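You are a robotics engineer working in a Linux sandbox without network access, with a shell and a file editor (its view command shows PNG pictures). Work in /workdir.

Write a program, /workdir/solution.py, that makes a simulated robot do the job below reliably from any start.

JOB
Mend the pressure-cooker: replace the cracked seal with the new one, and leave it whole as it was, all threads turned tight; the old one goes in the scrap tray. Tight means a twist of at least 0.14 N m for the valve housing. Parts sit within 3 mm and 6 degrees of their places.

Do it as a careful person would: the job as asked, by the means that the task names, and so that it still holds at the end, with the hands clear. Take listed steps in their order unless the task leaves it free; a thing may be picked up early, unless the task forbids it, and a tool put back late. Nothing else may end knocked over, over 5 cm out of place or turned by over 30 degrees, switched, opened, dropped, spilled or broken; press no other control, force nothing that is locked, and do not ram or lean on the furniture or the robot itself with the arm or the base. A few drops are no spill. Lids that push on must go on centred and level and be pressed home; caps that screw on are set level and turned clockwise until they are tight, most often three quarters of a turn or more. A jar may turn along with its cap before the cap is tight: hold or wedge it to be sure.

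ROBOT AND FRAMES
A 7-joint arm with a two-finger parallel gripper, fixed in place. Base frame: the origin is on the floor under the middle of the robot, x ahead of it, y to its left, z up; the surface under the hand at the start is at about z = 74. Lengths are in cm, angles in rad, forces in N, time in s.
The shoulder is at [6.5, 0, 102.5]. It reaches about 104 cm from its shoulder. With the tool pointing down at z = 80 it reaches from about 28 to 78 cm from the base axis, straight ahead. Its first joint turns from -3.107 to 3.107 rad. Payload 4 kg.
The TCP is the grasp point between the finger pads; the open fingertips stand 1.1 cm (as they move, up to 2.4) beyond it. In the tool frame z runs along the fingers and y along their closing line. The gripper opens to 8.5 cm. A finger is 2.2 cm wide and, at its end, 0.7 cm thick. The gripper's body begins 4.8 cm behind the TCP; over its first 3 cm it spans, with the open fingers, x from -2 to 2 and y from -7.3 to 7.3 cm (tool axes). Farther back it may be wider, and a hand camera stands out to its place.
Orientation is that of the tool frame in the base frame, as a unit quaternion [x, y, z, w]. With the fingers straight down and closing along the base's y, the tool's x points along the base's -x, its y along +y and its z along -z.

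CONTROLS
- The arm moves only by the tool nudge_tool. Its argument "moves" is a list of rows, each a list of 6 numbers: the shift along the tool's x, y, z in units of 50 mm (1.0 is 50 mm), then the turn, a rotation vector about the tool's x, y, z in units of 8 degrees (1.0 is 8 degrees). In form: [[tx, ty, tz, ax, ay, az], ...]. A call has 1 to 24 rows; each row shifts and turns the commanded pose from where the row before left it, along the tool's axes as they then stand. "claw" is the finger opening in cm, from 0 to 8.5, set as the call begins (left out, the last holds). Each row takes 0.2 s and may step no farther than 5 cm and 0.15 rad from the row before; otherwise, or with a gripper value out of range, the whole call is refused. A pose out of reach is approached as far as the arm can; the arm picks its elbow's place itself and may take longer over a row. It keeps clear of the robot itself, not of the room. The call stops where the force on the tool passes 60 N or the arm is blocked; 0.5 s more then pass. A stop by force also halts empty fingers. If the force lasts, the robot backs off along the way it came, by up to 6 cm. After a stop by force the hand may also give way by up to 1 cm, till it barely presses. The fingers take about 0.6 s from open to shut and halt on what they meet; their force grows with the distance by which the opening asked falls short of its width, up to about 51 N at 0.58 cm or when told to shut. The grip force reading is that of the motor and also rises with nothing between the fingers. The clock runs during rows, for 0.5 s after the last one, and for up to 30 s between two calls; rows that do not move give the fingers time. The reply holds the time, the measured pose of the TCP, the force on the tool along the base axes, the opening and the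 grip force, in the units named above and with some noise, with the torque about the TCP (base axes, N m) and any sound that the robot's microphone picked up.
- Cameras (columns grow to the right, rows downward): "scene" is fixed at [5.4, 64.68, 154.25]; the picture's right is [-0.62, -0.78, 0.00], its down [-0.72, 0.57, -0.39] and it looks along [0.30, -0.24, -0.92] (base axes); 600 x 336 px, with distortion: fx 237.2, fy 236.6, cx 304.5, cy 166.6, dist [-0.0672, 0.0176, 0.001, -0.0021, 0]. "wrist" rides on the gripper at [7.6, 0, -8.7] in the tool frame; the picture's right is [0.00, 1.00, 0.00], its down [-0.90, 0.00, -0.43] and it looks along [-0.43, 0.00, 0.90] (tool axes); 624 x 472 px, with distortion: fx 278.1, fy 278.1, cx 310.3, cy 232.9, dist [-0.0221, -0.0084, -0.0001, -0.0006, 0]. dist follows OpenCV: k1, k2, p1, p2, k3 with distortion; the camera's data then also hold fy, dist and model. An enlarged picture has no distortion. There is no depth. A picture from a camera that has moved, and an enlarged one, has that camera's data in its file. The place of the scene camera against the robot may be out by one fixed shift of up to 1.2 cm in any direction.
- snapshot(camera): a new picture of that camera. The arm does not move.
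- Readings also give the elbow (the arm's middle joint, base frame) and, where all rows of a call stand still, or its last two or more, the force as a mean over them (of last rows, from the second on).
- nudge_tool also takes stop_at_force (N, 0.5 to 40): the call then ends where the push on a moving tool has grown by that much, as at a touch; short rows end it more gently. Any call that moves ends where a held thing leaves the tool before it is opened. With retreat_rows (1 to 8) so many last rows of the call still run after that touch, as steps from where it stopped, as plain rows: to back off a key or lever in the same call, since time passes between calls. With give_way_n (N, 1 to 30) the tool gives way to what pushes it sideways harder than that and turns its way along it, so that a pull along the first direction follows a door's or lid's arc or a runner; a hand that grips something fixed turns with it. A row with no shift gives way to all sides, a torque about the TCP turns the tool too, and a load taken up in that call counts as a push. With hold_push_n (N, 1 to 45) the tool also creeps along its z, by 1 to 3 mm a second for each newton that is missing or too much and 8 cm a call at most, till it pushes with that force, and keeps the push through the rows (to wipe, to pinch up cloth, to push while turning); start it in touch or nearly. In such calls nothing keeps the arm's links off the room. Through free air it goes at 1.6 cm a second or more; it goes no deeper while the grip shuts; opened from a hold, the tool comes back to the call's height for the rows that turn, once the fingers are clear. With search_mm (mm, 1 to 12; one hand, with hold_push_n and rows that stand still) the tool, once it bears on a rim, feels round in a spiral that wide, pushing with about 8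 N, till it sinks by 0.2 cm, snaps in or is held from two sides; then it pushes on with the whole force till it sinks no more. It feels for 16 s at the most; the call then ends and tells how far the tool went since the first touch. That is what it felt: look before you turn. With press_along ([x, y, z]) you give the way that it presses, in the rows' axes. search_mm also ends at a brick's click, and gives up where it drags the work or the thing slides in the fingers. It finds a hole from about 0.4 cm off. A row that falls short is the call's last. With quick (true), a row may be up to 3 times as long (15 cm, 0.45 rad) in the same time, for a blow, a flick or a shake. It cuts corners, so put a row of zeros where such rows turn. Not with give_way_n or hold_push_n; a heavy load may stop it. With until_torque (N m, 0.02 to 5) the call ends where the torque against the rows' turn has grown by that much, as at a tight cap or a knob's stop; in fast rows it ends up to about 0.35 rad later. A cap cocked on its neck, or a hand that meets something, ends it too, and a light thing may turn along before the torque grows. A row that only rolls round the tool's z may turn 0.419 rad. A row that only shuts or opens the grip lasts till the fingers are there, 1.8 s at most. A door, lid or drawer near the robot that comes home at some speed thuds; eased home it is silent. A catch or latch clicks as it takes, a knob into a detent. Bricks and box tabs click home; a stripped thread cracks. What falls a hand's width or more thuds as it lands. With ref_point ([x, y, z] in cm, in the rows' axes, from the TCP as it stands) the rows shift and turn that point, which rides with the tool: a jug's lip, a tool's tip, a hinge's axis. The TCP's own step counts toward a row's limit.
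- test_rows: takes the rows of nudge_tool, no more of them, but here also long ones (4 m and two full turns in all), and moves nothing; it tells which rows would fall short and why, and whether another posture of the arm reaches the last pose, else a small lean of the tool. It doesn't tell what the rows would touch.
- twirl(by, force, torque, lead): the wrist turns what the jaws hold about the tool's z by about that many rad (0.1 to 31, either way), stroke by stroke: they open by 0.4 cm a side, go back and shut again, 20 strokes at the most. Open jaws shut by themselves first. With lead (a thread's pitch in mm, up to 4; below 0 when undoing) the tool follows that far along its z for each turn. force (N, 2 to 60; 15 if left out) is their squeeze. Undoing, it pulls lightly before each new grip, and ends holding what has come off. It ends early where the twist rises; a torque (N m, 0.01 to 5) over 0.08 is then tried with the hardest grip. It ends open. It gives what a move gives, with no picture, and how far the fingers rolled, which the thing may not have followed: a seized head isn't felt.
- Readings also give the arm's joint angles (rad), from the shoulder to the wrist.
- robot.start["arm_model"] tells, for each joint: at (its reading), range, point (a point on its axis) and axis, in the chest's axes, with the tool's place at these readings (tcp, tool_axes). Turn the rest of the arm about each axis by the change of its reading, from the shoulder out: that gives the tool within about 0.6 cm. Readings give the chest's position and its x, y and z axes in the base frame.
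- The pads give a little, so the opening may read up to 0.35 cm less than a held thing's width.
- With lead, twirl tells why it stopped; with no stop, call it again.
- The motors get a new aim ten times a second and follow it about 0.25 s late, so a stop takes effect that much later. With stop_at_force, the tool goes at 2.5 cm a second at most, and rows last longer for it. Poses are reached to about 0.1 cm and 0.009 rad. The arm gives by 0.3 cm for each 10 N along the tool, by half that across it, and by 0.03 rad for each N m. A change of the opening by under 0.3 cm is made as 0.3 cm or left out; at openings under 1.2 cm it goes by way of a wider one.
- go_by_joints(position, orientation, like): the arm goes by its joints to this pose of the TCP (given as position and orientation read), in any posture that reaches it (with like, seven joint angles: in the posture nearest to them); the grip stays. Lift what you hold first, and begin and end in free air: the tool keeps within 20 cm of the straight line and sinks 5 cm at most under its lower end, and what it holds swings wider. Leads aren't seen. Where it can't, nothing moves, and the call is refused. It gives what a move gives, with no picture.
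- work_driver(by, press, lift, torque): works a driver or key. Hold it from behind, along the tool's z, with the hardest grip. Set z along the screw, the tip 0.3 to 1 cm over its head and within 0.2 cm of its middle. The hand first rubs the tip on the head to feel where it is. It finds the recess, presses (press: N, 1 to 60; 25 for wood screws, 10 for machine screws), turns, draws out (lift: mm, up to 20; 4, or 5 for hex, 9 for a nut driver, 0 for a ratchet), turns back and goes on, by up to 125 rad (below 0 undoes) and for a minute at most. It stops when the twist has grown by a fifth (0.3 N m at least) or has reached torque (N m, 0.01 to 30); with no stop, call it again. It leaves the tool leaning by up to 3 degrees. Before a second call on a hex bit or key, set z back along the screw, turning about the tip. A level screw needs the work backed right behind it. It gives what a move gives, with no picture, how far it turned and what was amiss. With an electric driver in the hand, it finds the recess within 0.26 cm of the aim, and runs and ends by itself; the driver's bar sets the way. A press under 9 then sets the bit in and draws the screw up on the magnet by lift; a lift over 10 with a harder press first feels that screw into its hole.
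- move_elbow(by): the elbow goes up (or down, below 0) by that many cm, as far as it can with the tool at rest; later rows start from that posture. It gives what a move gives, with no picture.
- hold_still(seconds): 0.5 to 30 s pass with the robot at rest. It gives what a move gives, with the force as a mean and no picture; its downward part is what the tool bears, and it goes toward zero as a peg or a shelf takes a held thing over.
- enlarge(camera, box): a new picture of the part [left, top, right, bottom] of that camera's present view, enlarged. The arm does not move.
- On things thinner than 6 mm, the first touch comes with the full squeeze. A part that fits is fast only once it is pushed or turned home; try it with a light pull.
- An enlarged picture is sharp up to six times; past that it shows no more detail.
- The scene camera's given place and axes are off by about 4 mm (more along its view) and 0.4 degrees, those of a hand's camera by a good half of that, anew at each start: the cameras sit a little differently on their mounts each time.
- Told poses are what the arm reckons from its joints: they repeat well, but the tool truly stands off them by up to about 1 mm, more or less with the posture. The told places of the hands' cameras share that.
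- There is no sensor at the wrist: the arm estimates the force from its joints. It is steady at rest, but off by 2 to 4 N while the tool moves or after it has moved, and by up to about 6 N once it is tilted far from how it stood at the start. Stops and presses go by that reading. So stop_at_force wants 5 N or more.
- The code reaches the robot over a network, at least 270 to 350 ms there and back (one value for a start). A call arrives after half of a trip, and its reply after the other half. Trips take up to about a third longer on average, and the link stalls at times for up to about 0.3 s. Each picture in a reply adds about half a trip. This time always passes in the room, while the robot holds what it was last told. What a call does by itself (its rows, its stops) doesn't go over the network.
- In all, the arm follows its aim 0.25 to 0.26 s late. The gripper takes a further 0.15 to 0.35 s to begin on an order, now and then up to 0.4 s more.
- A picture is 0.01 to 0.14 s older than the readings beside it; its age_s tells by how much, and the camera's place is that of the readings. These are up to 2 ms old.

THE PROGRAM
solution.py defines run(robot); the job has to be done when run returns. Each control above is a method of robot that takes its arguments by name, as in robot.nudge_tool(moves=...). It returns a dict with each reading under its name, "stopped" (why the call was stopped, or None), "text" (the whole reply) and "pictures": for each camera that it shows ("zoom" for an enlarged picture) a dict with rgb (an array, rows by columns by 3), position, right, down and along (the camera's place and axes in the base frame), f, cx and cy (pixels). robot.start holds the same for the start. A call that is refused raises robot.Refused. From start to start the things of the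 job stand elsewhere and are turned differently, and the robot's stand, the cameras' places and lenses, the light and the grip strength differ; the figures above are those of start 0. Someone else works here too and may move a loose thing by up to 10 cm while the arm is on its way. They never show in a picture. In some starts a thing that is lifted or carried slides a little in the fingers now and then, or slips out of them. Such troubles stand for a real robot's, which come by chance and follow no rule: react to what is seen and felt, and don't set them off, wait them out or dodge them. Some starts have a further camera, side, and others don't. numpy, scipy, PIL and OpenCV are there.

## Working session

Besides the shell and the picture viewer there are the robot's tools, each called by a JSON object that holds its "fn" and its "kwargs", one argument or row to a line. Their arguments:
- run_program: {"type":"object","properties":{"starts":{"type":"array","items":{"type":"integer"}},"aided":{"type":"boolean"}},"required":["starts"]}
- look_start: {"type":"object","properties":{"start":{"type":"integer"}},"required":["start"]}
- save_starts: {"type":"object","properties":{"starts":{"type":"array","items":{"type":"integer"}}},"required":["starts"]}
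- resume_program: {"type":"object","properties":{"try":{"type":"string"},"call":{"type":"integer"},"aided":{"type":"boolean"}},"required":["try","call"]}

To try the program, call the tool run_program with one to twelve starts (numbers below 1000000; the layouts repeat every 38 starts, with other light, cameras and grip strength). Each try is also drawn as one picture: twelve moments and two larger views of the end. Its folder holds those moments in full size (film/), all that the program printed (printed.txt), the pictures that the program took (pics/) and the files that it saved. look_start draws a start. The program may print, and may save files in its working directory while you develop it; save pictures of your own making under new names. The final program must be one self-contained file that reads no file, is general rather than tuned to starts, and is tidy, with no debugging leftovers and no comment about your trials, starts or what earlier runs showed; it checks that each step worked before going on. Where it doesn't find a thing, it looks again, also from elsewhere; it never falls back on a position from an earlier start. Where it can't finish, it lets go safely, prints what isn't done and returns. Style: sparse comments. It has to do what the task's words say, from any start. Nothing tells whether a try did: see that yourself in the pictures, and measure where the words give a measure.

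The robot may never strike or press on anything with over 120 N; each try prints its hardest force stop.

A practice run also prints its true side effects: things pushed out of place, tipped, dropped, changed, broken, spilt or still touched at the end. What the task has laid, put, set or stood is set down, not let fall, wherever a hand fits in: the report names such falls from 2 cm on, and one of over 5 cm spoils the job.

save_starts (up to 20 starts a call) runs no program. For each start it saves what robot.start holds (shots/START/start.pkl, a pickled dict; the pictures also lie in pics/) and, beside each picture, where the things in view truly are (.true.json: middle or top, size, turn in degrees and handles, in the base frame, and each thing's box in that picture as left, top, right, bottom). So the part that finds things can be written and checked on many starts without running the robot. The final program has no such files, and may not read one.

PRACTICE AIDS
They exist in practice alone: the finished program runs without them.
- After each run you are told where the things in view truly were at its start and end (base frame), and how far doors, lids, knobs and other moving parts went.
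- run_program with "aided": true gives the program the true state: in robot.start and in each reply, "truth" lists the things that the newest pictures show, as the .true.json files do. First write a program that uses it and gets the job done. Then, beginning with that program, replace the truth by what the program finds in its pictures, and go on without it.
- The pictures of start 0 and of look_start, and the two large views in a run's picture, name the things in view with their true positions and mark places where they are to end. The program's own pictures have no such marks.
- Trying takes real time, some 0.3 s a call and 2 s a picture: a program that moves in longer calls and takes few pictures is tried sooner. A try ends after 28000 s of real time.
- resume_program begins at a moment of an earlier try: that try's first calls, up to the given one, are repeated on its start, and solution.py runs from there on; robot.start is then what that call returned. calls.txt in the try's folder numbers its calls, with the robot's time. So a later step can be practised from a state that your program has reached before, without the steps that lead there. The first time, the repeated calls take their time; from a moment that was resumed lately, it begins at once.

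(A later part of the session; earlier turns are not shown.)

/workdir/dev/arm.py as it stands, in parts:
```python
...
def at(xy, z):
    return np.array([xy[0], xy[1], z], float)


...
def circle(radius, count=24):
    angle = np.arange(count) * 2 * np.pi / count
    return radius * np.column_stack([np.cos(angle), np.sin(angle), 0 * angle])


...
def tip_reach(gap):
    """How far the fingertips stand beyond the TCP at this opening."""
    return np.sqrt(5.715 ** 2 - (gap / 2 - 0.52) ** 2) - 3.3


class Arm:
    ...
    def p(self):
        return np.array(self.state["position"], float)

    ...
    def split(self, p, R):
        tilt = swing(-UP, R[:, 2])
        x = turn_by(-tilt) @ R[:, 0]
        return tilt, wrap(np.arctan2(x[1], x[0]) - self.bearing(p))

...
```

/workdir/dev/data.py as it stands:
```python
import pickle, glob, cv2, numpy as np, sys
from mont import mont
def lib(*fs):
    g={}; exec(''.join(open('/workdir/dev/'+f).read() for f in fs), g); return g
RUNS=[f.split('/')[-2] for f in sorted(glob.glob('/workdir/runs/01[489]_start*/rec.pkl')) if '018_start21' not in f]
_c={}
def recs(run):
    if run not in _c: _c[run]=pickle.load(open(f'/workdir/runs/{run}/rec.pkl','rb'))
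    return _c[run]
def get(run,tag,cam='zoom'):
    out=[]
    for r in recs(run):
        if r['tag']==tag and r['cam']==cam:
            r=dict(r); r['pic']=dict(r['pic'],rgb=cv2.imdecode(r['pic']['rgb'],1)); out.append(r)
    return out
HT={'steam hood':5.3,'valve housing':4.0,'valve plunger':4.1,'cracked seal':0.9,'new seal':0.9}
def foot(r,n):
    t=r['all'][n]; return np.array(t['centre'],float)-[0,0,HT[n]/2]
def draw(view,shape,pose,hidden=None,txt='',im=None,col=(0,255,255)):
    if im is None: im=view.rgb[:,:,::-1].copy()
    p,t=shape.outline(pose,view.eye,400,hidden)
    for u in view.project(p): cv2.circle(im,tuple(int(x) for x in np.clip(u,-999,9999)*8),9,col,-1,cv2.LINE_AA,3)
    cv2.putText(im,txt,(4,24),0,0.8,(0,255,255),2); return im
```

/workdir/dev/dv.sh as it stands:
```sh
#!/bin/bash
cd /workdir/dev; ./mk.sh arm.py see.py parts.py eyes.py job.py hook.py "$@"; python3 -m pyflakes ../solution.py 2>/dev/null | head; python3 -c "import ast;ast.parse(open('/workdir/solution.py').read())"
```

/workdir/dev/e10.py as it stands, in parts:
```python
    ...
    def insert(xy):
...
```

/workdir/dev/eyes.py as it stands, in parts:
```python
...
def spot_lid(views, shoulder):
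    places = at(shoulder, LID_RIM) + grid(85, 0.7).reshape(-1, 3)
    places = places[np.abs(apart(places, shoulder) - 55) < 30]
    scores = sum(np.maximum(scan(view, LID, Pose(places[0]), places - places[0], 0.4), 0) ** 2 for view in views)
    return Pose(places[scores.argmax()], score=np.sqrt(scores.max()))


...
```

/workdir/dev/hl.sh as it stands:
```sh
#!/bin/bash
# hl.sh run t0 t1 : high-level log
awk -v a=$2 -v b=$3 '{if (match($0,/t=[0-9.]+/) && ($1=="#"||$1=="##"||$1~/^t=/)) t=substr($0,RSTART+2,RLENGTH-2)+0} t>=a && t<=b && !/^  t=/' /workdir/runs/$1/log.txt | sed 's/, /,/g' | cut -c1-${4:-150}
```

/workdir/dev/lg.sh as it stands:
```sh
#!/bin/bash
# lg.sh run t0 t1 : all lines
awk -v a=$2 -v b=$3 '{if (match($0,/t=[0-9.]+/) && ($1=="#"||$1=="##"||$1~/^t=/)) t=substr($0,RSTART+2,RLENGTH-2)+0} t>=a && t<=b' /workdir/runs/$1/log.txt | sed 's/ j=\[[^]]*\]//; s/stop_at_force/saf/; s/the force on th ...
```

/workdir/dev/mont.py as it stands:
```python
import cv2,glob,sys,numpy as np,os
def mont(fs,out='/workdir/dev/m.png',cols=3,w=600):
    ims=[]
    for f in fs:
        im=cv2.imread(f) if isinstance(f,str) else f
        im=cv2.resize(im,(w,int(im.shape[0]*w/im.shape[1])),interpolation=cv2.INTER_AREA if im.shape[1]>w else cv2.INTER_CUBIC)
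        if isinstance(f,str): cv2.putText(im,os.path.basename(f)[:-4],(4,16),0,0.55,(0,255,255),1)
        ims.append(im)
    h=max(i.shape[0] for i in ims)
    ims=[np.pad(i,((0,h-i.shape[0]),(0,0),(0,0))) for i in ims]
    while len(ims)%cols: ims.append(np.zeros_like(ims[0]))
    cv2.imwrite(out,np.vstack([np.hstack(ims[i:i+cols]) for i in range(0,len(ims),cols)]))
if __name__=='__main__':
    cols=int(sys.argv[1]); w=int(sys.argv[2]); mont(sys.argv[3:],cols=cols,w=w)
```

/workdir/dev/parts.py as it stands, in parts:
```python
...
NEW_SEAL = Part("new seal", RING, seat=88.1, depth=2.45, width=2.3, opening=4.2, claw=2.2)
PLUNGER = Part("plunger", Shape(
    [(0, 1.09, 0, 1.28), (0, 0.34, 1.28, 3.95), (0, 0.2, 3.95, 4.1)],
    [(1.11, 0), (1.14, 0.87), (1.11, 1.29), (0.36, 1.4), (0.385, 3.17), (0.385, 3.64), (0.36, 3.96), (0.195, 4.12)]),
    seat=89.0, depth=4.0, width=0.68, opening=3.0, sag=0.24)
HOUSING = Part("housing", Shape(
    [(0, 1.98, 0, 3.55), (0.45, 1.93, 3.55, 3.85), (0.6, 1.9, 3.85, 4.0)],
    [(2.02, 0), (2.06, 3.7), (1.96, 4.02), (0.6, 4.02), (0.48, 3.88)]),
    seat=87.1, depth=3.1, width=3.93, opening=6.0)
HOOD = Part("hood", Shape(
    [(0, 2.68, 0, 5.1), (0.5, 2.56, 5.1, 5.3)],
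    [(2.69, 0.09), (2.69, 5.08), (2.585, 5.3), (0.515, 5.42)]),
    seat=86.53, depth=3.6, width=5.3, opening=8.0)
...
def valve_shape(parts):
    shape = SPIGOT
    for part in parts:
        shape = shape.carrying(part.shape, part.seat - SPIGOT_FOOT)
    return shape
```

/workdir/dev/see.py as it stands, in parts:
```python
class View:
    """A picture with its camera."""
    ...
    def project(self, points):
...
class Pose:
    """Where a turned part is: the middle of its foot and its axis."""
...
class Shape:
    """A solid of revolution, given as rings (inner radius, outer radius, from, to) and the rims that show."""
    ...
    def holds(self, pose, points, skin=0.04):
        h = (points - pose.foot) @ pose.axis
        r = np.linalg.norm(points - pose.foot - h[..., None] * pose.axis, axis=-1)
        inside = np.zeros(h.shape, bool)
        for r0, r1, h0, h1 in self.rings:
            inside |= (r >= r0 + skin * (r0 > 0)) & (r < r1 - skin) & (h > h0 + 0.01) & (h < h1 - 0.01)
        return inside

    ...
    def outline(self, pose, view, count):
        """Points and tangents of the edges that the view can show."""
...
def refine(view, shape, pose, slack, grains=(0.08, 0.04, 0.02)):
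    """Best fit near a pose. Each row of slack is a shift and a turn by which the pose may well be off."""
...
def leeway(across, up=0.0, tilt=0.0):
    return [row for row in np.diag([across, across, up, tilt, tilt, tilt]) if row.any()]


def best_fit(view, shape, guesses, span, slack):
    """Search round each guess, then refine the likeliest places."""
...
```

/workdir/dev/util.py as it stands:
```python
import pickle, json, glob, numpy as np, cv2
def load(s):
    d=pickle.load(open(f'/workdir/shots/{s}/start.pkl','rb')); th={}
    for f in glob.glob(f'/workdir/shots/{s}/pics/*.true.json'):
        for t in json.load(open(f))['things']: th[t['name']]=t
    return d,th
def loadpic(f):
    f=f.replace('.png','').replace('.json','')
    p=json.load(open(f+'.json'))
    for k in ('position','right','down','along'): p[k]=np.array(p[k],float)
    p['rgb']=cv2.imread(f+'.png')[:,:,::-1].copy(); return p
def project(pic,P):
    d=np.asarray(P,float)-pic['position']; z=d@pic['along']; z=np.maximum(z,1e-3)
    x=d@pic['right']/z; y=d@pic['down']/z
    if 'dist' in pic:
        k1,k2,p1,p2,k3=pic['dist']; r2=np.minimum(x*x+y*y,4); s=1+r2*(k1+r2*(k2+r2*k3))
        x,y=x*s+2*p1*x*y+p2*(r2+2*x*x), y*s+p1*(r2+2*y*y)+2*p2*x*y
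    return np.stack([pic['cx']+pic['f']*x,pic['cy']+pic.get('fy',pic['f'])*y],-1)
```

```bash
cd /workdir && ls runs/022_start21/film | head -20; python3 - <<'E'
import sys; sys.path.insert(0,'dev')
from util import *
for s in range(38):
    d,th=load(s); p=d['pictures']['scene']; H=th['steam hood']['centre']
    print(s,np.round(p['position']),'camb %.2f'%np.arctan2(p['position'][1],p['position'][0]-6),'valveb %.2f'%np.arctan2(H[1],H[0]-6),'j',np.round(d['joint angles'][:4],2),'el',np.round(d['elbow']), end=' | ' if s%2==0 else '\n')
E
cd dev; python3 mont.py 2 700 $(ls ../runs/022_start21/film/* | tail -2)
```

```text
00_0s.png
01_0s.png
02_5s.png
03_5s.png
04_7s.png
05_13s.png
06_19s.png
07_23s.png
08_30s.png
09_30s.png
10_35s.png
11_36s.png
0 [  5.  65. 154.] camb 1.58 valveb 1.15 j [ 1.6   0.16 -0.01  1.6 ] el [  6.   7. 144.] | 1 [ 40.  65. 154.] camb 1.09 valveb 0.94 j [ 1.4   0.3  -0.01  1.43] el [  9.  12. 143.]
2 [ 23. -50. 154.] camb -1.25 valveb -1.24 j [-0.33  0.46  0.48  1.23] el [ 24.  -7. 140.] | 3 [ 40.  50. 154.] camb 0.97 valveb 1.15 j [ 1.1   0.08 -0.01  1.56] el [  8.   3. 144.]
4 [ 40.  50. 154.] camb 0.98 valveb 1.24 j [1.13 0.18 0.04 1.33] el [ 10.   6. 144.] | 5 [ 22.  50. 154.] camb 1.26 valveb 1.19 j [ 0.63  0.24 -0.06  1.23] el [ 14.   5. 143.]
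6 [ 22.  65. 154.] camb 1.32 valveb 1.30 j [ 1.44  0.12 -0.01  1.4 ] el [  7.   5. 144.] | 7 [  6. -65. 154.] camb -1.58 valveb -0.86 j [-0.21  0.23  0.48  1.34] el [ 16.  -3. 143.]
8 [ 40.  65. 154.] camb 1.09 valveb 1.14 j [1.31 0.3  0.03 1.37] el [ 10.  12. 143.] | 9 [ 40.  50. 154.] camb 0.97 valveb 1.29 j [ 1.58  0.15 -0.01  1.56] el [  6.   6. 144.]
10 [  6. -65. 154.] camb -1.57 valveb -0.88 j [0.11 0.25 0.51 1.36] el [ 17.   0. 143.] | 11 [  6.  65. 154.] camb 1.57 valveb 1.02 j [-0.02  0.27 -0.59  1.2 ] el [ 17.  -1. 143.]
12 [ 39.  50. 154.] camb 0.98 valveb 1.22 j [ 1.39  0.24 -0.66  1.39] el [  8.   9. 144.] | 13 [ 39.  65. 138.] camb 1.09 valveb 1.30 j [ 1.28  0.1  -0.02  1.57] el [  8.   4. 144.]
14 [ 40.  65. 154.] camb 1.09 valveb 1.07 j [ 0.67  0.17 -0.11  1.54] el [ 12.   4. 144.] | 15 [  5.  64. 154.] camb 1.58 valveb 1.00 j [ 0.81  0.04 -0.02  1.52] el [  8.   1. 144.]
16 [  6.  50. 138.] camb 1.58 valveb 1.09 j [ 0.1   0.02 -0.25  1.53] el [  7.  -0. 145.] | 17 [ 22.  50. 138.] camb 1.25 valveb 0.98 j [ 0.89  0.05 -0.02  1.46] el [  8.   1. 144.]
18 [ 40. -65. 138.] camb -1.09 valveb -0.79 j [-1.42  0.16  0.37  1.35] el [  6.  -7. 144.] | 19 [ 22.  64. 154.] camb 1.32 valveb 0.86 j [ 0.12  0.44 -0.56  1.12] el [ 24.   1. 141.]
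20 [  5.  64. 154.] camb 1.58 valveb 1.04 j [ 0.87  0.05 -0.04  1.48] el [  8.   1. 144.] | 21 [ 40.  50. 154.] camb 0.97 valveb 1.24 j [ 1.66  0.17 -0.03  1.62] el [  6.   7. 144.]
22 [ 40.  65. 154.] camb 1.09 valveb 1.22 j [ 1.26  0.1  -0.03  1.46] el [  8.   4. 144.] | 23 [ 40. -49. 155.] camb -0.96 valveb 1.28 j [ 1.39  0.25 -0.    1.45] el [  8.  10. 143.]
24 [ 22.  50. 154.] camb 1.25 valveb 1.04 j [ 0.32  0.46 -0.36  1.14] el [ 24.   5. 140.] | 25 [  5.  50. 154.] camb 1.58 valveb 1.20 j [ 0.91  0.05 -0.01  1.5 ] el [  8.   1. 144.]
26 [ 40. -49. 139.] camb -0.96 valveb 0.29 j [ 0.9   0.05 -0.02  1.53] el [  8.   2. 144.] | 27 [ 22.  64. 155.] camb 1.33 valveb -0.24 j [-0.68  0.43 -1.23  1.4 ] el [ 18. -12. 141.]
28 [  5.  65. 154.] camb 1.59 valveb 1.06 j [ 1.64  0.17 -0.17  1.41] el [  6.   7. 144.] | 29 [ 23. -65. 139.] camb -1.31 valveb -0.27 j [-0.21  0.23  0.53  1.38] el [ 16.  -3. 143.]
30 [ 40.  64. 138.] camb 1.09 valveb 1.26 j [1.27 0.09 0.02 1.39] el [  8.   4. 144.] | 31 [  6.  50. 154.] camb 1.58 valveb 1.15 j [-0.46  0.36 -1.    1.5 ] el [ 19.  -7. 142.]
32 [ 40.  50. 154.] camb 0.98 valveb 1.18 j [1.67 0.32 0.01 1.37] el [  5.  13. 142.] | 33 [ 40. -65. 154.] camb -1.08 valveb -0.69 j [-0.92  0.26  0.02  1.46] el [ 12.  -9. 143.]
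34 [  6. -50. 138.] camb -1.58 valveb -0.95 j [-1.39  0.11  0.03  1.51] el [  6.  -5. 144.] | 35 [  5.  65. 154.] camb 1.59 valveb 1.00 j [-0.61  0.41 -1.19  1.36] el [ 19. -10. 141.]
36 [ 22. -49. 139.] camb -1.25 valveb 0.67 j [0.84 0.25 0.   1.44] el [ 14.   8. 143.] | 37 [ 40. -49. 139.] camb -0.96 valveb 0.13 j [0.05 0.24 0.59 1.53] el [ 16.  -0. 143.]
```

View /workdir/dev/m.png

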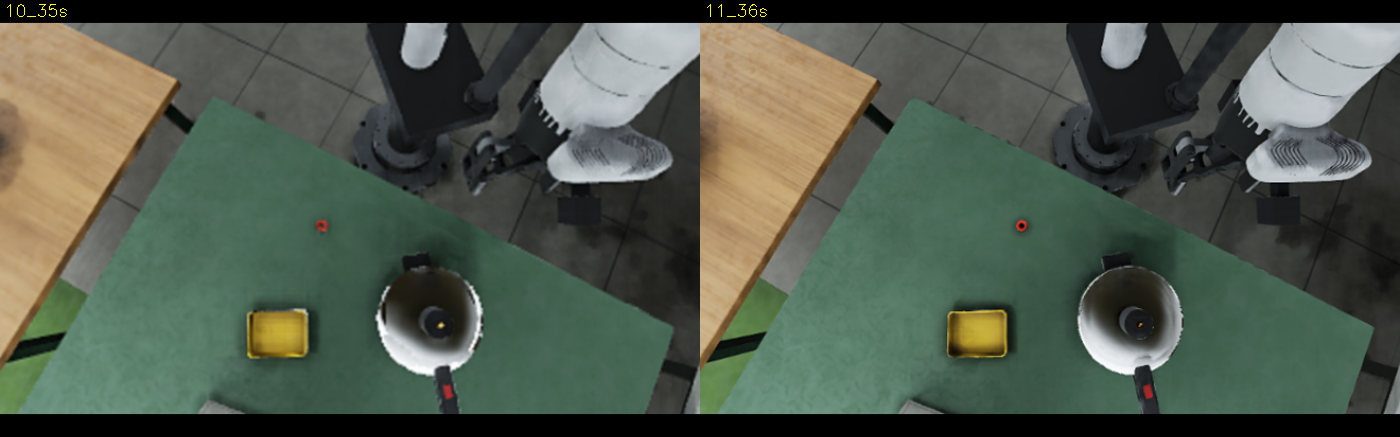

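```bash
cd /workdir/dev && cat > pv.py <<'E'
# pv.py cols w run:n,n ... -> montage of recorded pictures with fits
import pickle, sys, cv2, numpy as np
from mont import mont
from data import lib
G=lib('arm.py','see.py','parts.py','eyes.py'); globals().update(G)
_r={}
def rec(run):
    if run not in _r: _r[run]=pickle.load(open(f'/workdir/runs/{run}/rec.pkl','rb'))
    return _r[run]
def view(run,n):
    r=rec(run)[n]; v=View(dict(r['pic'],rgb=cv2.imdecode(r['pic']['rgb'],1)[:,:,::-1])); v.eye=r['eye']; v.p,v.R=r['p'],r['R']; gap=r['gap']; v.truth=r['truth']
    def f(points):
        x, y, z = np.moveaxis((points - v.p) @ v.R, -1, 0)
        out, back = np.abs(y) - gap / 2, tip_reach(gap) - 0.2 - z
        return (np.abs(x) < 1.15) & (out > 0) & (back > 0) & (out < np.where(back < 3.7, 0.85, 3.0))
    v.blockers.append(f); return v
def paint(v,fits,txt=''):
    im=v.rgb[:,:,::-1].copy()
    for sh,po in fits:
        for u in v.project(sh.outline(po,v,400)[0]): cv2.circle(im,tuple(int(x) for x in np.clip(u,-999,9999)*8),9,(0,255,255),-1,cv2.LINE_AA,3)
        txt+=' %.2f'%po.score
    cv2.putText(im,txt,(4,26),0,0.9,(255,0,255),2); return im
if __name__=='__main__':
    ims=[]
    for a in sys.argv[3:]:
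        run,ns=a.split(':')
        for n in map(int,ns.split(',')):
            r=rec(run)[n]; ims.append(paint(view(run,n),[(Shape(f[0],f[1]),Pose(f[2],f[3],f[4])) for f in r['fits']],f"{run[9:]}:{n} t{r['t']:.0f}"))
    mont(ims,cols=int(sys.argv[1]),w=int(sys.argv[2]))
E
./hl.sh 022_start7 260 1000 110 | grep -B3 TROUBLE | grep -v grasp | head -40; python3 - <<'E'
from pv import *
for run in ('022_start21','022_start7','022_start26'):
  for n in range(3):
    v=view(run,n)
    if v.dist is not None: l=spot_lid([v],np.array([6,0,102.])); print(run,n,l.foot,l.score)
E
```

```text
   fit pic31 n=1 span=0.6 Pose([48.94,-49.99,88.1] tilt 0 s=0.37) d=[0.54,-0.61,0.0] cpu=0.1
#   examine -> None 
## t=272.6 TROUBLE in take: the cracked seal is not between the fingers
--
   fit pic33 n=1 span=0.6 Pose([48.93,-50.02,88.1] tilt 0 s=0.39) d=[0.51,-0.65,0.0] cpu=0.1
#   examine -> None 
## t=281.0 TROUBLE in take: the cracked seal is not between the fingers
--
   fit pic35 n=1 span=0.6 Pose([48.92,-50.01,88.1] tilt 0 s=0.39) d=[0.52,-0.63,0.0] cpu=0.1
#   examine -> None 
## t=290.5 TROUBLE in take: the cracked seal is not between the fingers
--
   fit pic37 n=1 span=0.6 Pose([48.92,-50.02,88.1] tilt 0 s=0.38) d=[0.52,-0.66,0.0] cpu=0.1
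#   examine -> None 
## t=298.8 TROUBLE in take: the cracked seal is not between the fingers
--
   fit pic48 n=1 span=0.6 Pose([21.63,-54.84,74.0] tilt 0 s=0.05) d=[0.33,0.6,0.0] cpu=0.1
#   examine -> None 
## t=354.6 TROUBLE in take: the new seal is not between the fingers
--
# t=625.1 check_seat housing
   fit pic80 n=1 span=0.8 Pose([49.1,-49.06,87.15] tilt 7 s=0.48) d=[0.67,0.35,0.05] cpu=0.2
#   examine -> None 
## t=632.5 TROUBLE in check_seat: the housing is not seated
--
   fit pic82 n=1 span=0.6 Pose([48.79,-48.79,87.1] tilt 0 s=0.46) d=[-0.05,0.09,0.0] cpu=0.1
#   examine -> None 
## t=641.6 TROUBLE in take: the housing is not between the fingers
022_start21 0 [28.1 62.7 85.5] 0.41507589855485805
022_start21 1 [28.1 62.7 85.5] 0.7311060619988815
022_start21 2 [28.1 62.7 85.5] 0.7501544851481265
022_start7 0 [ 48.4 -50.   85.5] 0.7809479026951891
022_start26 0 [63.1 17.2 85.5] 0.916736560135022
```

```bash
cd /workdir/dev && python3 pv.py 4 440 022_start21:1 022_start7:30,31,39,80,81,82,48; ./lg.sh 022_start7 590 626 130 | tail -32
```

```text
  t=591.2 nudge1 {'claw': 5.2} p=[48.55,-49.34,90.39] F=[0.5,2.0,2.0] Tz=-0.11 gap=5.2 g=0.0  
  t=592.7 nudge3  p=[48.5,-49.35,90.46] F=[0.8,1.4,1.3] Tz=-0.22 gap=5.2 g=0.0  
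  t=593.8 nudge1  p=[48.48,-49.35,90.38] F=[0.8,0.4,1.3] Tz=-0.2 gap=5.2 g=0.0  
  t=595.0 nudge1  p=[48.48,-49.35,90.38] F=[0.6,0.6,1.3] Tz=-0.2 gap=5.2 g=0.0  
  t=596.0 nudge1  p=[48.4,-49.48,90.42] F=[0.4,-0.5,1.0] Tz=-0.21 gap=5.2 g=0.0  
  t=597.2 nudge1  p=[48.4,-49.43,90.36] F=[0.4,-0.1,0.4] Tz=-0.2 gap=5.2 g=0.0  
  t=599.2 nudge1 {'claw': 0} p=[48.46,-49.31,90.35] F=[-0.7,3.5,0.7] Tz=-0.21 gap=3.96 g=43.3  
  t=600.8 nudge3  p=[48.47,-49.31,90.35] F=[-0.8,3.4,0.8] Tz=-0.21 gap=3.96 g=43.1  
  t=602.3 nudge24 {'until_torque': 0.35} p=[48.44,-49.44,90.33] F=[-0.1,0.5,2.2] Tz=-0.24 gap=3.88 g=40.8 stopped in row 3: the to
  t=603.8 nudge3  p=[48.44,-49.44,90.33] F=[0.2,1.3,2.2] Tz=-0.27 gap=3.88 g=40.5  
  t=605.1 nudge24 {'until_torque': 0.35} p=[48.39,-49.56,90.36] F=[1.8,-3.1,1.4] Tz=-0.2 gap=3.88 g=40.8 stopped in row 3: the tor
  t=606.7 nudge3  p=[48.39,-49.56,90.36] F=[1.6,-4.0,1.2] Tz=-0.21 gap=3.88 g=40.4  
  t=608.0 nudge24 {'until_torque': 0.35} p=[48.59,-49.28,90.34] F=[1.6,3.7,0.3] Tz=-0.33 gap=3.88 g=40.7 stopped in row 3: the tor
  t=609.6 nudge3  p=[48.59,-49.28,90.34] F=[1.7,3.6,0.1] Tz=-0.3 gap=3.88 g=40.8  
  t=611.1 nudge1 {'claw': 5.2} p=[48.33,-49.5,90.38] F=[0.3,-0.2,0.8] Tz=-0.15 gap=5.2 g=0.1  
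  t=612.3 nudge2  p=[48.39,-49.44,90.35] F=[1.6,-1.3,1.1] Tz=-0.06 gap=5.2 g=0.1  
  t=614.0 nudge1 {'claw': 0} p=[48.61,-49.53,90.42] F=[4.4,-3.1,1.3] Tz=-0.08 gap=3.96 g=43.3  
  t=615.5 nudge3  p=[48.61,-49.53,90.42] F=[4.4,-3.0,1.2] Tz=-0.08 gap=3.96 g=44.1  
  t=617.0 nudge24 {'until_torque': 0.35} p=[48.58,-49.36,90.42] F=[1.5,1.0,-0.3] Tz=-0.19 gap=4.0 g=43.7 stopped in row 3: the tor
  t=618.5 nudge3  p=[48.58,-49.36,90.42] F=[1.8,2.0,-0.2] Tz=-0.22 gap=4.0 g=44.2  
  t=620.6 nudge24 {'until_torque': 0.35} p=[48.54,-49.48,90.44] F=[4.0,0.9,0.1] Tz=-0.35 gap=3.88 g=44.3 stopped in row 4: the tor
  t=622.1 nudge3  p=[48.54,-49.48,90.44] F=[4.3,1.0,0.0] Tz=-0.35 gap=3.88 g=44.6  
  t=623.6 nudge1 {'claw': 6.0} p=[48.43,-49.51,90.45] F=[1.7,-0.3,-0.3] Tz=-0.13 gap=5.96 g=0.1  
  t=625.1 nudge3  p=[48.41,-49.49,95.99] F=[-0.7,-0.2,0.3] Tz=-0.12 gap=5.96 g=0.1  
# t=625.1 check_seat housing
```

View /workdir/dev/m.png

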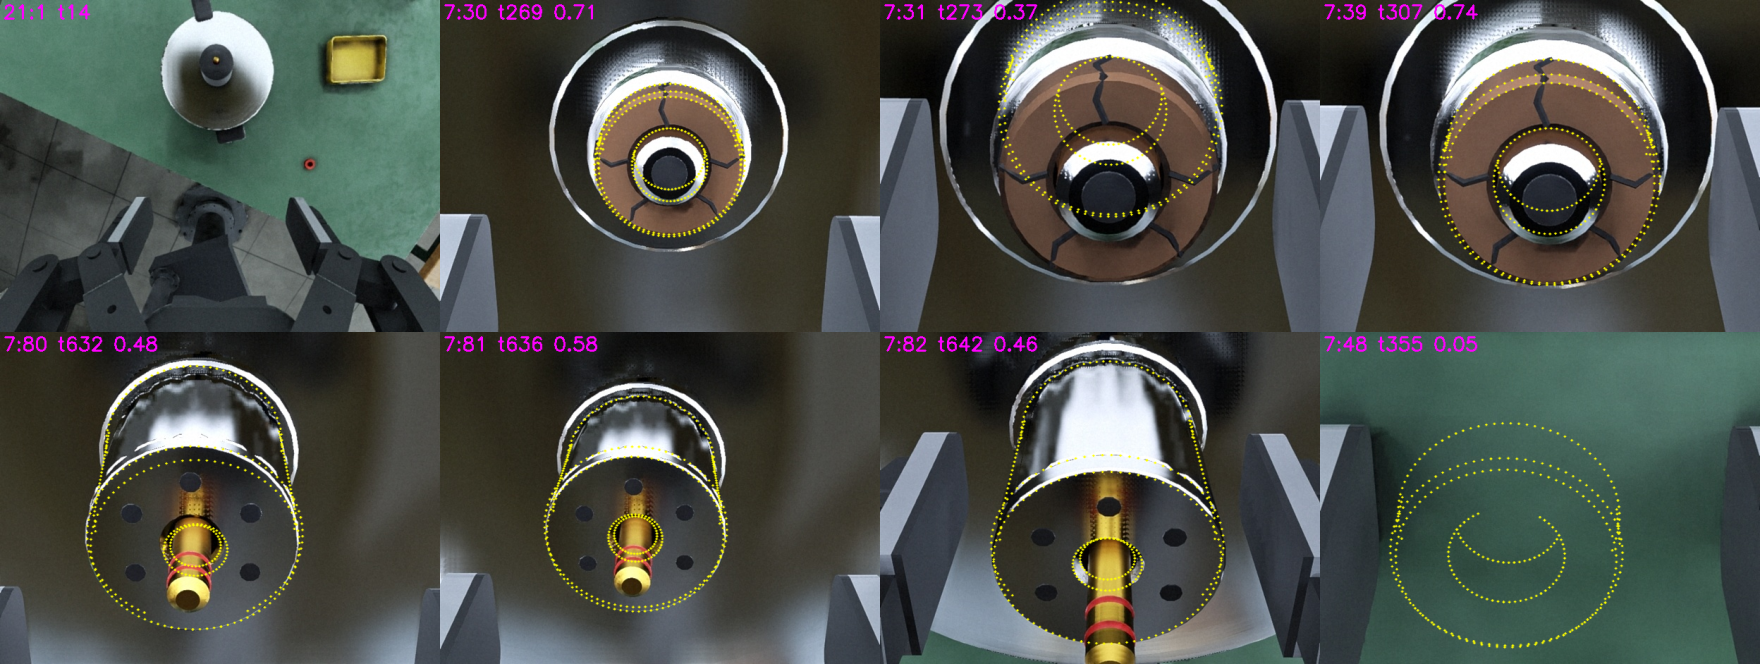

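```bash
cd /workdir/dev && f(){ awk '/# t=.* screw/{on=1} /check_seat/{on=0} on' ../runs/$1/log.txt | grep -E "until_torque|nudge3  p|claw': 0" | sed -E 's/ p=\[[^]]*\]//; s/ j=\[([^,]*, ){6}/ j7=/; s/F=\[[^]]*\] //; s/\{.until_torque.*\}/UT/; s/ g=[0-9.]*//; s/stopped in row ([0-9]+): the torque/row\1/' | cut -c1-150 | grep -v claw; }; f 022_start7 | cut -c1-120| head -60 | awk '{printf "%s |", $0; if (NR%2==0) print ""}' | sed 's/  */ /g'; echo; f 022_start26 | tail -5
```

```text
 t=505.8 nudge3 Tz=-0.19 gap=3.92 j7=2.12] | t=513.9 nudge21 UT Tz=-0.12 gap=3.88 j7=-2.11] |
 t=525.2 nudge3 Tz=-0.11 gap=3.92 j7=2.15] | t=530.7 nudge21 UT Tz=-0.08 gap=3.92 j7=-2.11] |
 t=542.0 nudge3 Tz=-0.05 gap=3.96 j7=2.1] | t=547.6 nudge21 UT Tz=-0.1 gap=3.96 j7=-2.1] |
 t=559.0 nudge3 Tz=-0.12 gap=4.0 j7=2.11] | t=564.8 nudge24 UT Tz=0.01 gap=4.0 j7=-0.39] |
 t=568.9 nudge16 UT Tz=-0.01 gap=4.0 j7=-2.15] | t=580.0 nudge3 Tz=-0.17 gap=3.96 j7=2.11] |
 t=582.3 nudge24 UT Tz=-0.3 gap=3.96 j7=1.68] row5 grew by the amount asked; the commanded pose is now the measured one | t=583.8 nudge3 Tz=-0.35 gap=3.96 j7=1.68] |
 t=585.3 nudge24 UT Tz=-0.28 gap=3.88 j7=1.52] row3 grew by the amount asked; the commanded pose is now the measured on | t=586.8 nudge3 Tz=-0.31 gap=3.88 j7=1.52] |
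 t=588.1 nudge24 UT Tz=-0.29 gap=3.88 j7=1.47] row3 grew by the amount asked; the commanded pose is now the measured on | t=589.7 nudge3 Tz=-0.26 gap=3.88 j7=1.47] |
 t=592.7 nudge3 Tz=-0.22 gap=5.2 j7=2.1] | t=600.8 nudge3 Tz=-0.21 gap=3.96 j7=2.1] |
 t=602.3 nudge24 UT Tz=-0.24 gap=3.88 j7=1.9] row3 grew by the amount asked; the commanded pose is now the measured one | t=603.8 nudge3 Tz=-0.27 gap=3.88 j7=1.9] |
 t=605.1 nudge24 UT Tz=-0.2 gap=3.88 j7=1.84] row3 grew by the amount asked; the commanded pose is now the measured one | t=606.7 nudge3 Tz=-0.21 gap=3.88 j7=1.84] |
 t=608.0 nudge24 UT Tz=-0.33 gap=3.88 j7=1.74] row3 grew by the amount asked; the commanded pose is now the measured on | t=609.6 nudge3 Tz=-0.3 gap=3.88 j7=1.74] |
 t=615.5 nudge3 Tz=-0.08 gap=3.96 j7=2.11] | t=617.0 nudge24 UT Tz=-0.19 gap=4.0 j7=2.0] row3 grew by the amount asked; the commanded pose is now the measured one |
 t=618.5 nudge3 Tz=-0.22 gap=4.0 j7=2.01] | t=620.6 nudge24 UT Tz=-0.35 gap=3.88 j7=1.7] row4 grew by the amount asked; the commanded pose is now the measured one |
 t=622.1 nudge3 Tz=-0.35 gap=3.88 j7=1.7] | t=625.1 nudge3 Tz=-0.12 gap=5.96 j7=1.74] |
 t=795.5 nudge3 Tz=-0.13 gap=4.0 j7=2.11] | t=801.0 nudge21 UT Tz=-0.12 gap=4.0 j7=-2.12] |
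 t=813.5 nudge3 Tz=-0.16 gap=3.92 j7=2.12] | t=819.9 nudge21 UT Tz=-0.21 gap=3.92 j7=-2.13] |
 t=832.8 nudge3 Tz=-0.21 gap=3.88 j7=2.12] | t=841.3 nudge21 UT Tz=-0.08 gap=3.88 j7=-2.12] |
 t=854.0 nudge3 Tz=-0.08 gap=3.96 j7=2.12] | t=859.7 nudge24 UT Tz=-0.11 gap=3.96 j7=-0.39] |
 t=863.9 nudge16 UT Tz=-0.02 gap=3.96 j7=-2.13] | t=877.2 nudge3 Tz=-0.15 gap=4.0 j7=2.11] |
 t=879.2 nudge24 UT Tz=-0.25 gap=4.0 j7=1.67] row5 grew by the amount asked; the commanded pose is now the measured one | t=880.8 nudge3 Tz=-0.25 gap=4.0 j7=1.67] |
 t=882.0 nudge24 UT Tz=-0.36 gap=3.92 j7=1.62] row2 grew by the amount asked; the commanded pose is now the measured on | t=883.6 nudge3 Tz=-0.38 gap=3.92 j7=1.62] |
 t=885.0 nudge24 UT Tz=-0.38 gap=3.88 j7=1.5] row3 grew by the amount asked; the commanded pose is now the measured one | t=886.5 nudge3 Tz=-0.37 gap=3.88 j7=1.5] |
 t=889.5 nudge3 Tz=-0.28 gap=5.2 j7=2.11] | t=894.4 nudge3 Tz=-0.28 gap=3.96 j7=2.1] |
 t=895.9 nudge24 UT Tz=-0.3 gap=3.92 j7=2.0] row3 grew by the amount asked; the commanded pose is now the measured one | t=897.4 nudge3 Tz=-0.34 gap=3.92 j7=2.0] |
 t=898.8 nudge24 UT Tz=-0.33 gap=3.88 j7=1.9] row3 grew by the amount asked; the commanded pose is now the measured one | t=900.3 nudge3 Tz=-0.33 gap=3.88 j7=1.9] |
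 t=901.7 nudge24 UT Tz=-0.3 gap=3.88 j7=1.8] row3 grew by the amount asked; the commanded pose is now the measured one | t=903.2 nudge3 Tz=-0.27 gap=3.88 j7=1.8] |
 t=912.0 nudge3 Tz=-0.1 gap=4.0 j7=2.11] | t=913.3 nudge24 UT Tz=-0.35 gap=4.0 j7=2.01] row3 grew by the amount asked; the commanded pose is now the measured one |
 t=914.8 nudge3 Tz=-0.35 gap=4.0 j7=2.01] | t=916.2 nudge24 UT Tz=-0.35 gap=3.92 j7=1.91] row3 grew by the amount asked; the commanded pose is now the measured on |
 t=917.8 nudge3 Tz=-0.35 gap=3.92 j7=1.91] | t=919.2 nudge24 UT Tz=-0.47 gap=3.88 j7=1.8] row3 grew by the amount asked; the commanded pose is now the measured one |

  t=489.1 nudge16 UT Tz=0.08 gap=3.95 j7=-2.08]  
  t=504.0 nudge3  Tz=0.15 gap=4.0 j7=1.99]  
  t=506.0 nudge24 UT Tz=-0.1 gap=3.95 j7=1.54] row6 grew by the amount asked; the commanded pose is now the measured one 
  t=507.5 nudge3  Tz=-0.12 gap=3.95 j7=1.54]  
  t=510.6 nudge3  Tz=-0.11 gap=6.03 j7=1.56]  
```

```bash
cd /workdir/dev && python3 - <<'E'
from util import *
from mont import mont
d,th=load(21); p=d['pictures']['scene']
for px in [(411,63),(364,30)]:
    ray=p['along']+p['right']*(px[0]-p['cx'])/p['f']*1.03+p['down']*(px[1]-p['cy'])/p['f']*1.03
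    print([np.round(p['position']+ray*(z-p['position'][2])/ray[2],1) for z in (74,78)])
ims=[]
for s in (21,23,26,32,7,37):
    d,th=load(s); p=d['pictures']['scene']; im=p['rgb'][:,:,::-1].copy(); im=np.clip((im/255.)**0.6*255,0,255).astype(np.uint8)
    cv2.putText(im,str(s),(5,25),0,0.8,(255,255,0),2); ims.append(im)
mont(ims,cols=3,w=560)
E
```

```text
[array([-5. , 16.7, 74. ]), array([-2.8, 18.3, 78. ])]
[array([ 5.2,  1.7, 74. ]), array([ 6.9,  4.1, 78. ])]
```

View /workdir/dev/m.png

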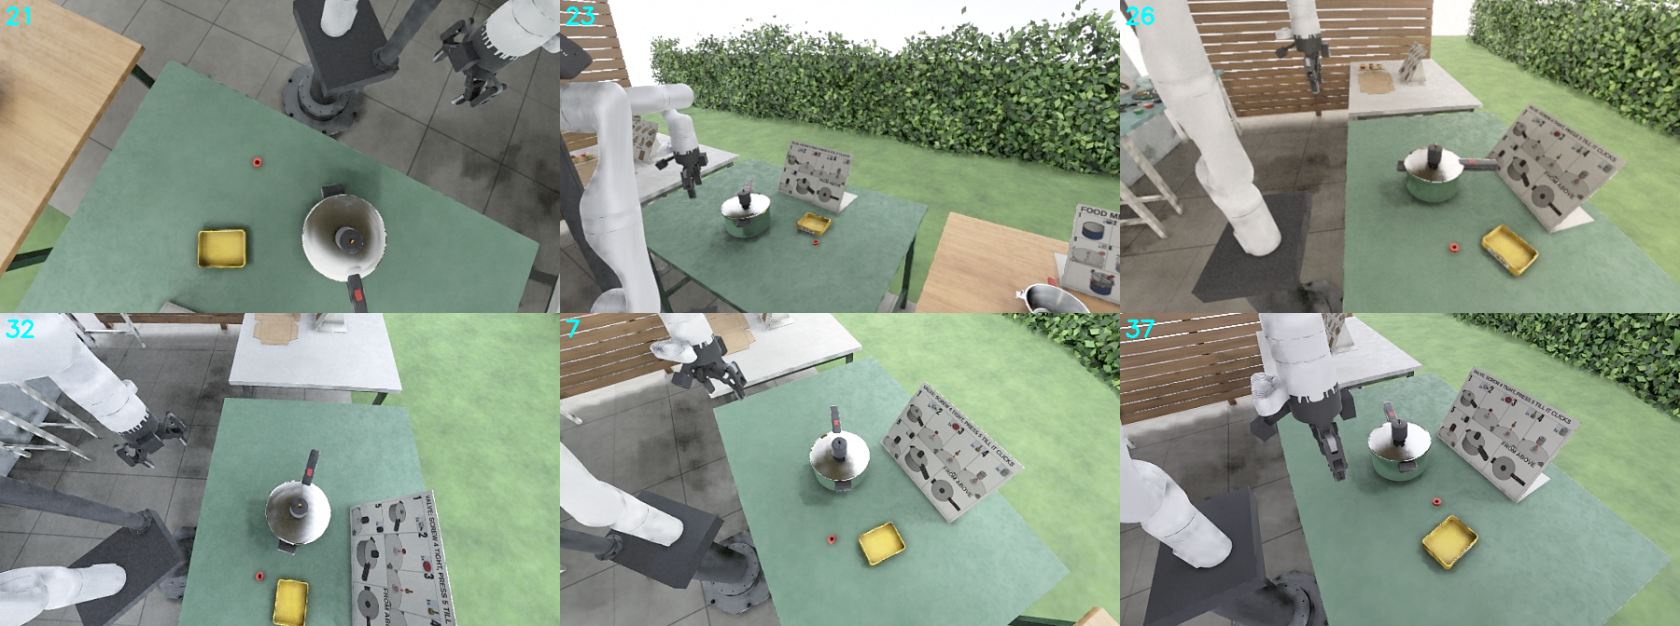

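```bash
cd /workdir/dev && cat > t11.py <<'E'
from data import *
g=lib('arm.py','see.py','parts.py','eyes.py'); globals().update(g)
D=pickle.load(open('delta.pkl','rb'))
np.set_printoptions(precision=2,suppress=True,linewidth=200)
def V(r,run):
    v=View(r['pic']); v.eye+=r['R']@D[run]; p,R,gap=r['p'],r['R'],r['gap']
    def f(points):
        x, y, z = np.moveaxis((points - p) @ R, -1, 0)
        out, back = np.abs(y) - gap / 2, tip_reach(gap) - 0.2 - z
        return (np.abs(x) < 1.15) & (out > 0) & (back > 0) & (out < np.where(back < 3.7, 0.85, 3.0))
    v.blockers.append(f); return v
S=[NEW_SEAL,PLUNGER,HOUSING,HOOD]
if __name__=='__main__':
  for tag,k,n in [('valve steam hood',4,'steam hood'),('fitted steam hood',4,'steam hood'),('valve valve housing',3,'valve housing'),('fitted valve housing',3,'valve housing'),('valve valve plunger',2,'valve plunger'),('fitted valve plunger',2,'valve plunger'),('valve cracked seal',1,'cracked seal'),('fitted new seal',1,'new seal'),('valve valve plunger',3,'valve plunger'),('fitted new seal',2,'new seal'),('valve valve housing',4,'valve housing')]:
    E=[]
    for run in RUNS:
        for r in get(run,tag)[-1:]:
            v=V(r,run); tr=foot(r,n); part=S[k-1]
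            w=best_fit(v,valve_shape(S[:k]),[Pose(at(tr+[.3,-.2,0],87))],0.8,leeway(.1))
            below=valve_shape(S[:k-1]); v.blockers.append(lambda P: below.holds(w,P))
            a=refine(v,part.shape,Pose(at(w.foot,part.seat)),leeway(.05,.1,.03),grains=(0.05,0.03,0.02))
            E.append([*((w.foot-tr)@r['R'])[:2],w.score,a.score,*((a.foot-at(w.foot,part.seat))@r['R']),np.degrees(a.tilt)])
    E=np.array(E); print(tag,k,len(E),'\n  med',np.median(E,0),'min',E.min(0),'max',E.max(0))
E
time python3 t11.py
```

```text
valve steam hood 4 25 
  med [ 0.02 -0.    0.76  1.01  0.02 -0.   -0.04  0.21] min [-0.14 -0.11  0.7   0.94 -0.   -0.02 -0.06  0.03] max [ 0.14  0.11  0.83  1.05  0.05  0.02 -0.02  0.46]
fitted steam hood 4 22 
  med [ 0.03 -0.01  0.73  1.04  0.02 -0.   -0.04  0.22] min [-0.08 -0.12  0.47  0.9  -0.02 -0.02 -0.14  0.01] max [0.1  0.16 0.8  1.1  0.07 0.04 0.   0.42]
valve valve housing 3 25 
  med [-0.04 -0.    0.67  0.62  0.   -0.03 -0.06  2.14] min [-0.22 -0.13  0.59  0.57 -0.16 -0.18 -0.16  0.1 ] max [0.08 0.22 0.74 0.68 0.22 0.18 0.02 2.84]
fitted valve housing 3 22 
  med [-0.05 -0.    0.58  0.62  0.   -0.04 -0.07  2.4 ] min [-0.22 -0.11  0.38  0.55 -0.14 -0.18 -0.2   0.25] max [ 0.02  0.17  0.7   0.71  0.25  0.19 -0.    3.32]
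valve valve plunger 2 25 
  med [-0.04 -0.01  0.8   0.84  0.01  0.   -0.04  0.21] min [-0.18 -0.1   0.67  0.77  0.   -0.01 -0.08  0.03] max [ 0.06  0.16  0.88  0.91  0.03  0.01 -0.02  0.96]
fitted valve plunger 2 22 
  med [-0.06  0.02  0.65  0.85  0.02 -0.   -0.06  0.22] min [-1.08 -0.11  0.    0.   -0.08 -0.02 -0.28  0.  ] max [ 0.2   0.19  0.84  0.91  0.16  0.05 -0.    2.07]
valve cracked seal 1 25 
  med [-0.03  0.01  0.86  0.76  0.01  0.   -0.05  0.36] min [-0.16 -0.12  0.81  0.69 -0.01 -0.   -0.1   0.08] max [ 0.08  0.18  0.89  0.8   0.02  0.02 -0.01  1.1 ]
fitted new seal 1 24 
  med [-0.06  0.    0.85  0.89  0.02  0.   -0.    0.26] min [-0.26 -0.18  0.67  0.57 -0.03 -0.03 -0.5   0.05] max [0.02 0.16 0.89 0.93 0.05 0.04 0.06 7.61]
valve valve plunger 3 25 
  med [-0.05 -0.01  0.39  0.21  0.09 -0.18  0.16  4.49] min [-0.19 -0.11  0.29  0.11  0.03 -0.22  0.1   0.53] max [0.05 0.11 0.46 0.28 0.13 0.21 0.23 7.22]
fitted new seal 2 24 
  med [-0.05  0.    0.49  0.13  0.11  0.07  0.05  2.85] min [-0.26 -0.18  0.36  0.08 -0.02 -0.19 -0.09  0.79] max [0.57 0.15 0.54 0.28 0.23 0.15 0.34 5.97]
valve valve housing 4 25 
  med [-0.45  0.04  0.2   0.19  0.03  0.04  0.01  2.36] min [-0.75 -0.14  0.16  0.11 -0.12 -0.25 -0.16  0.71] max [0.87 0.96 0.28 0.24 0.12 0.19 0.16 4.34]
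real	0m50.715s
user	0m48.856s
sys	0m2.184s
```

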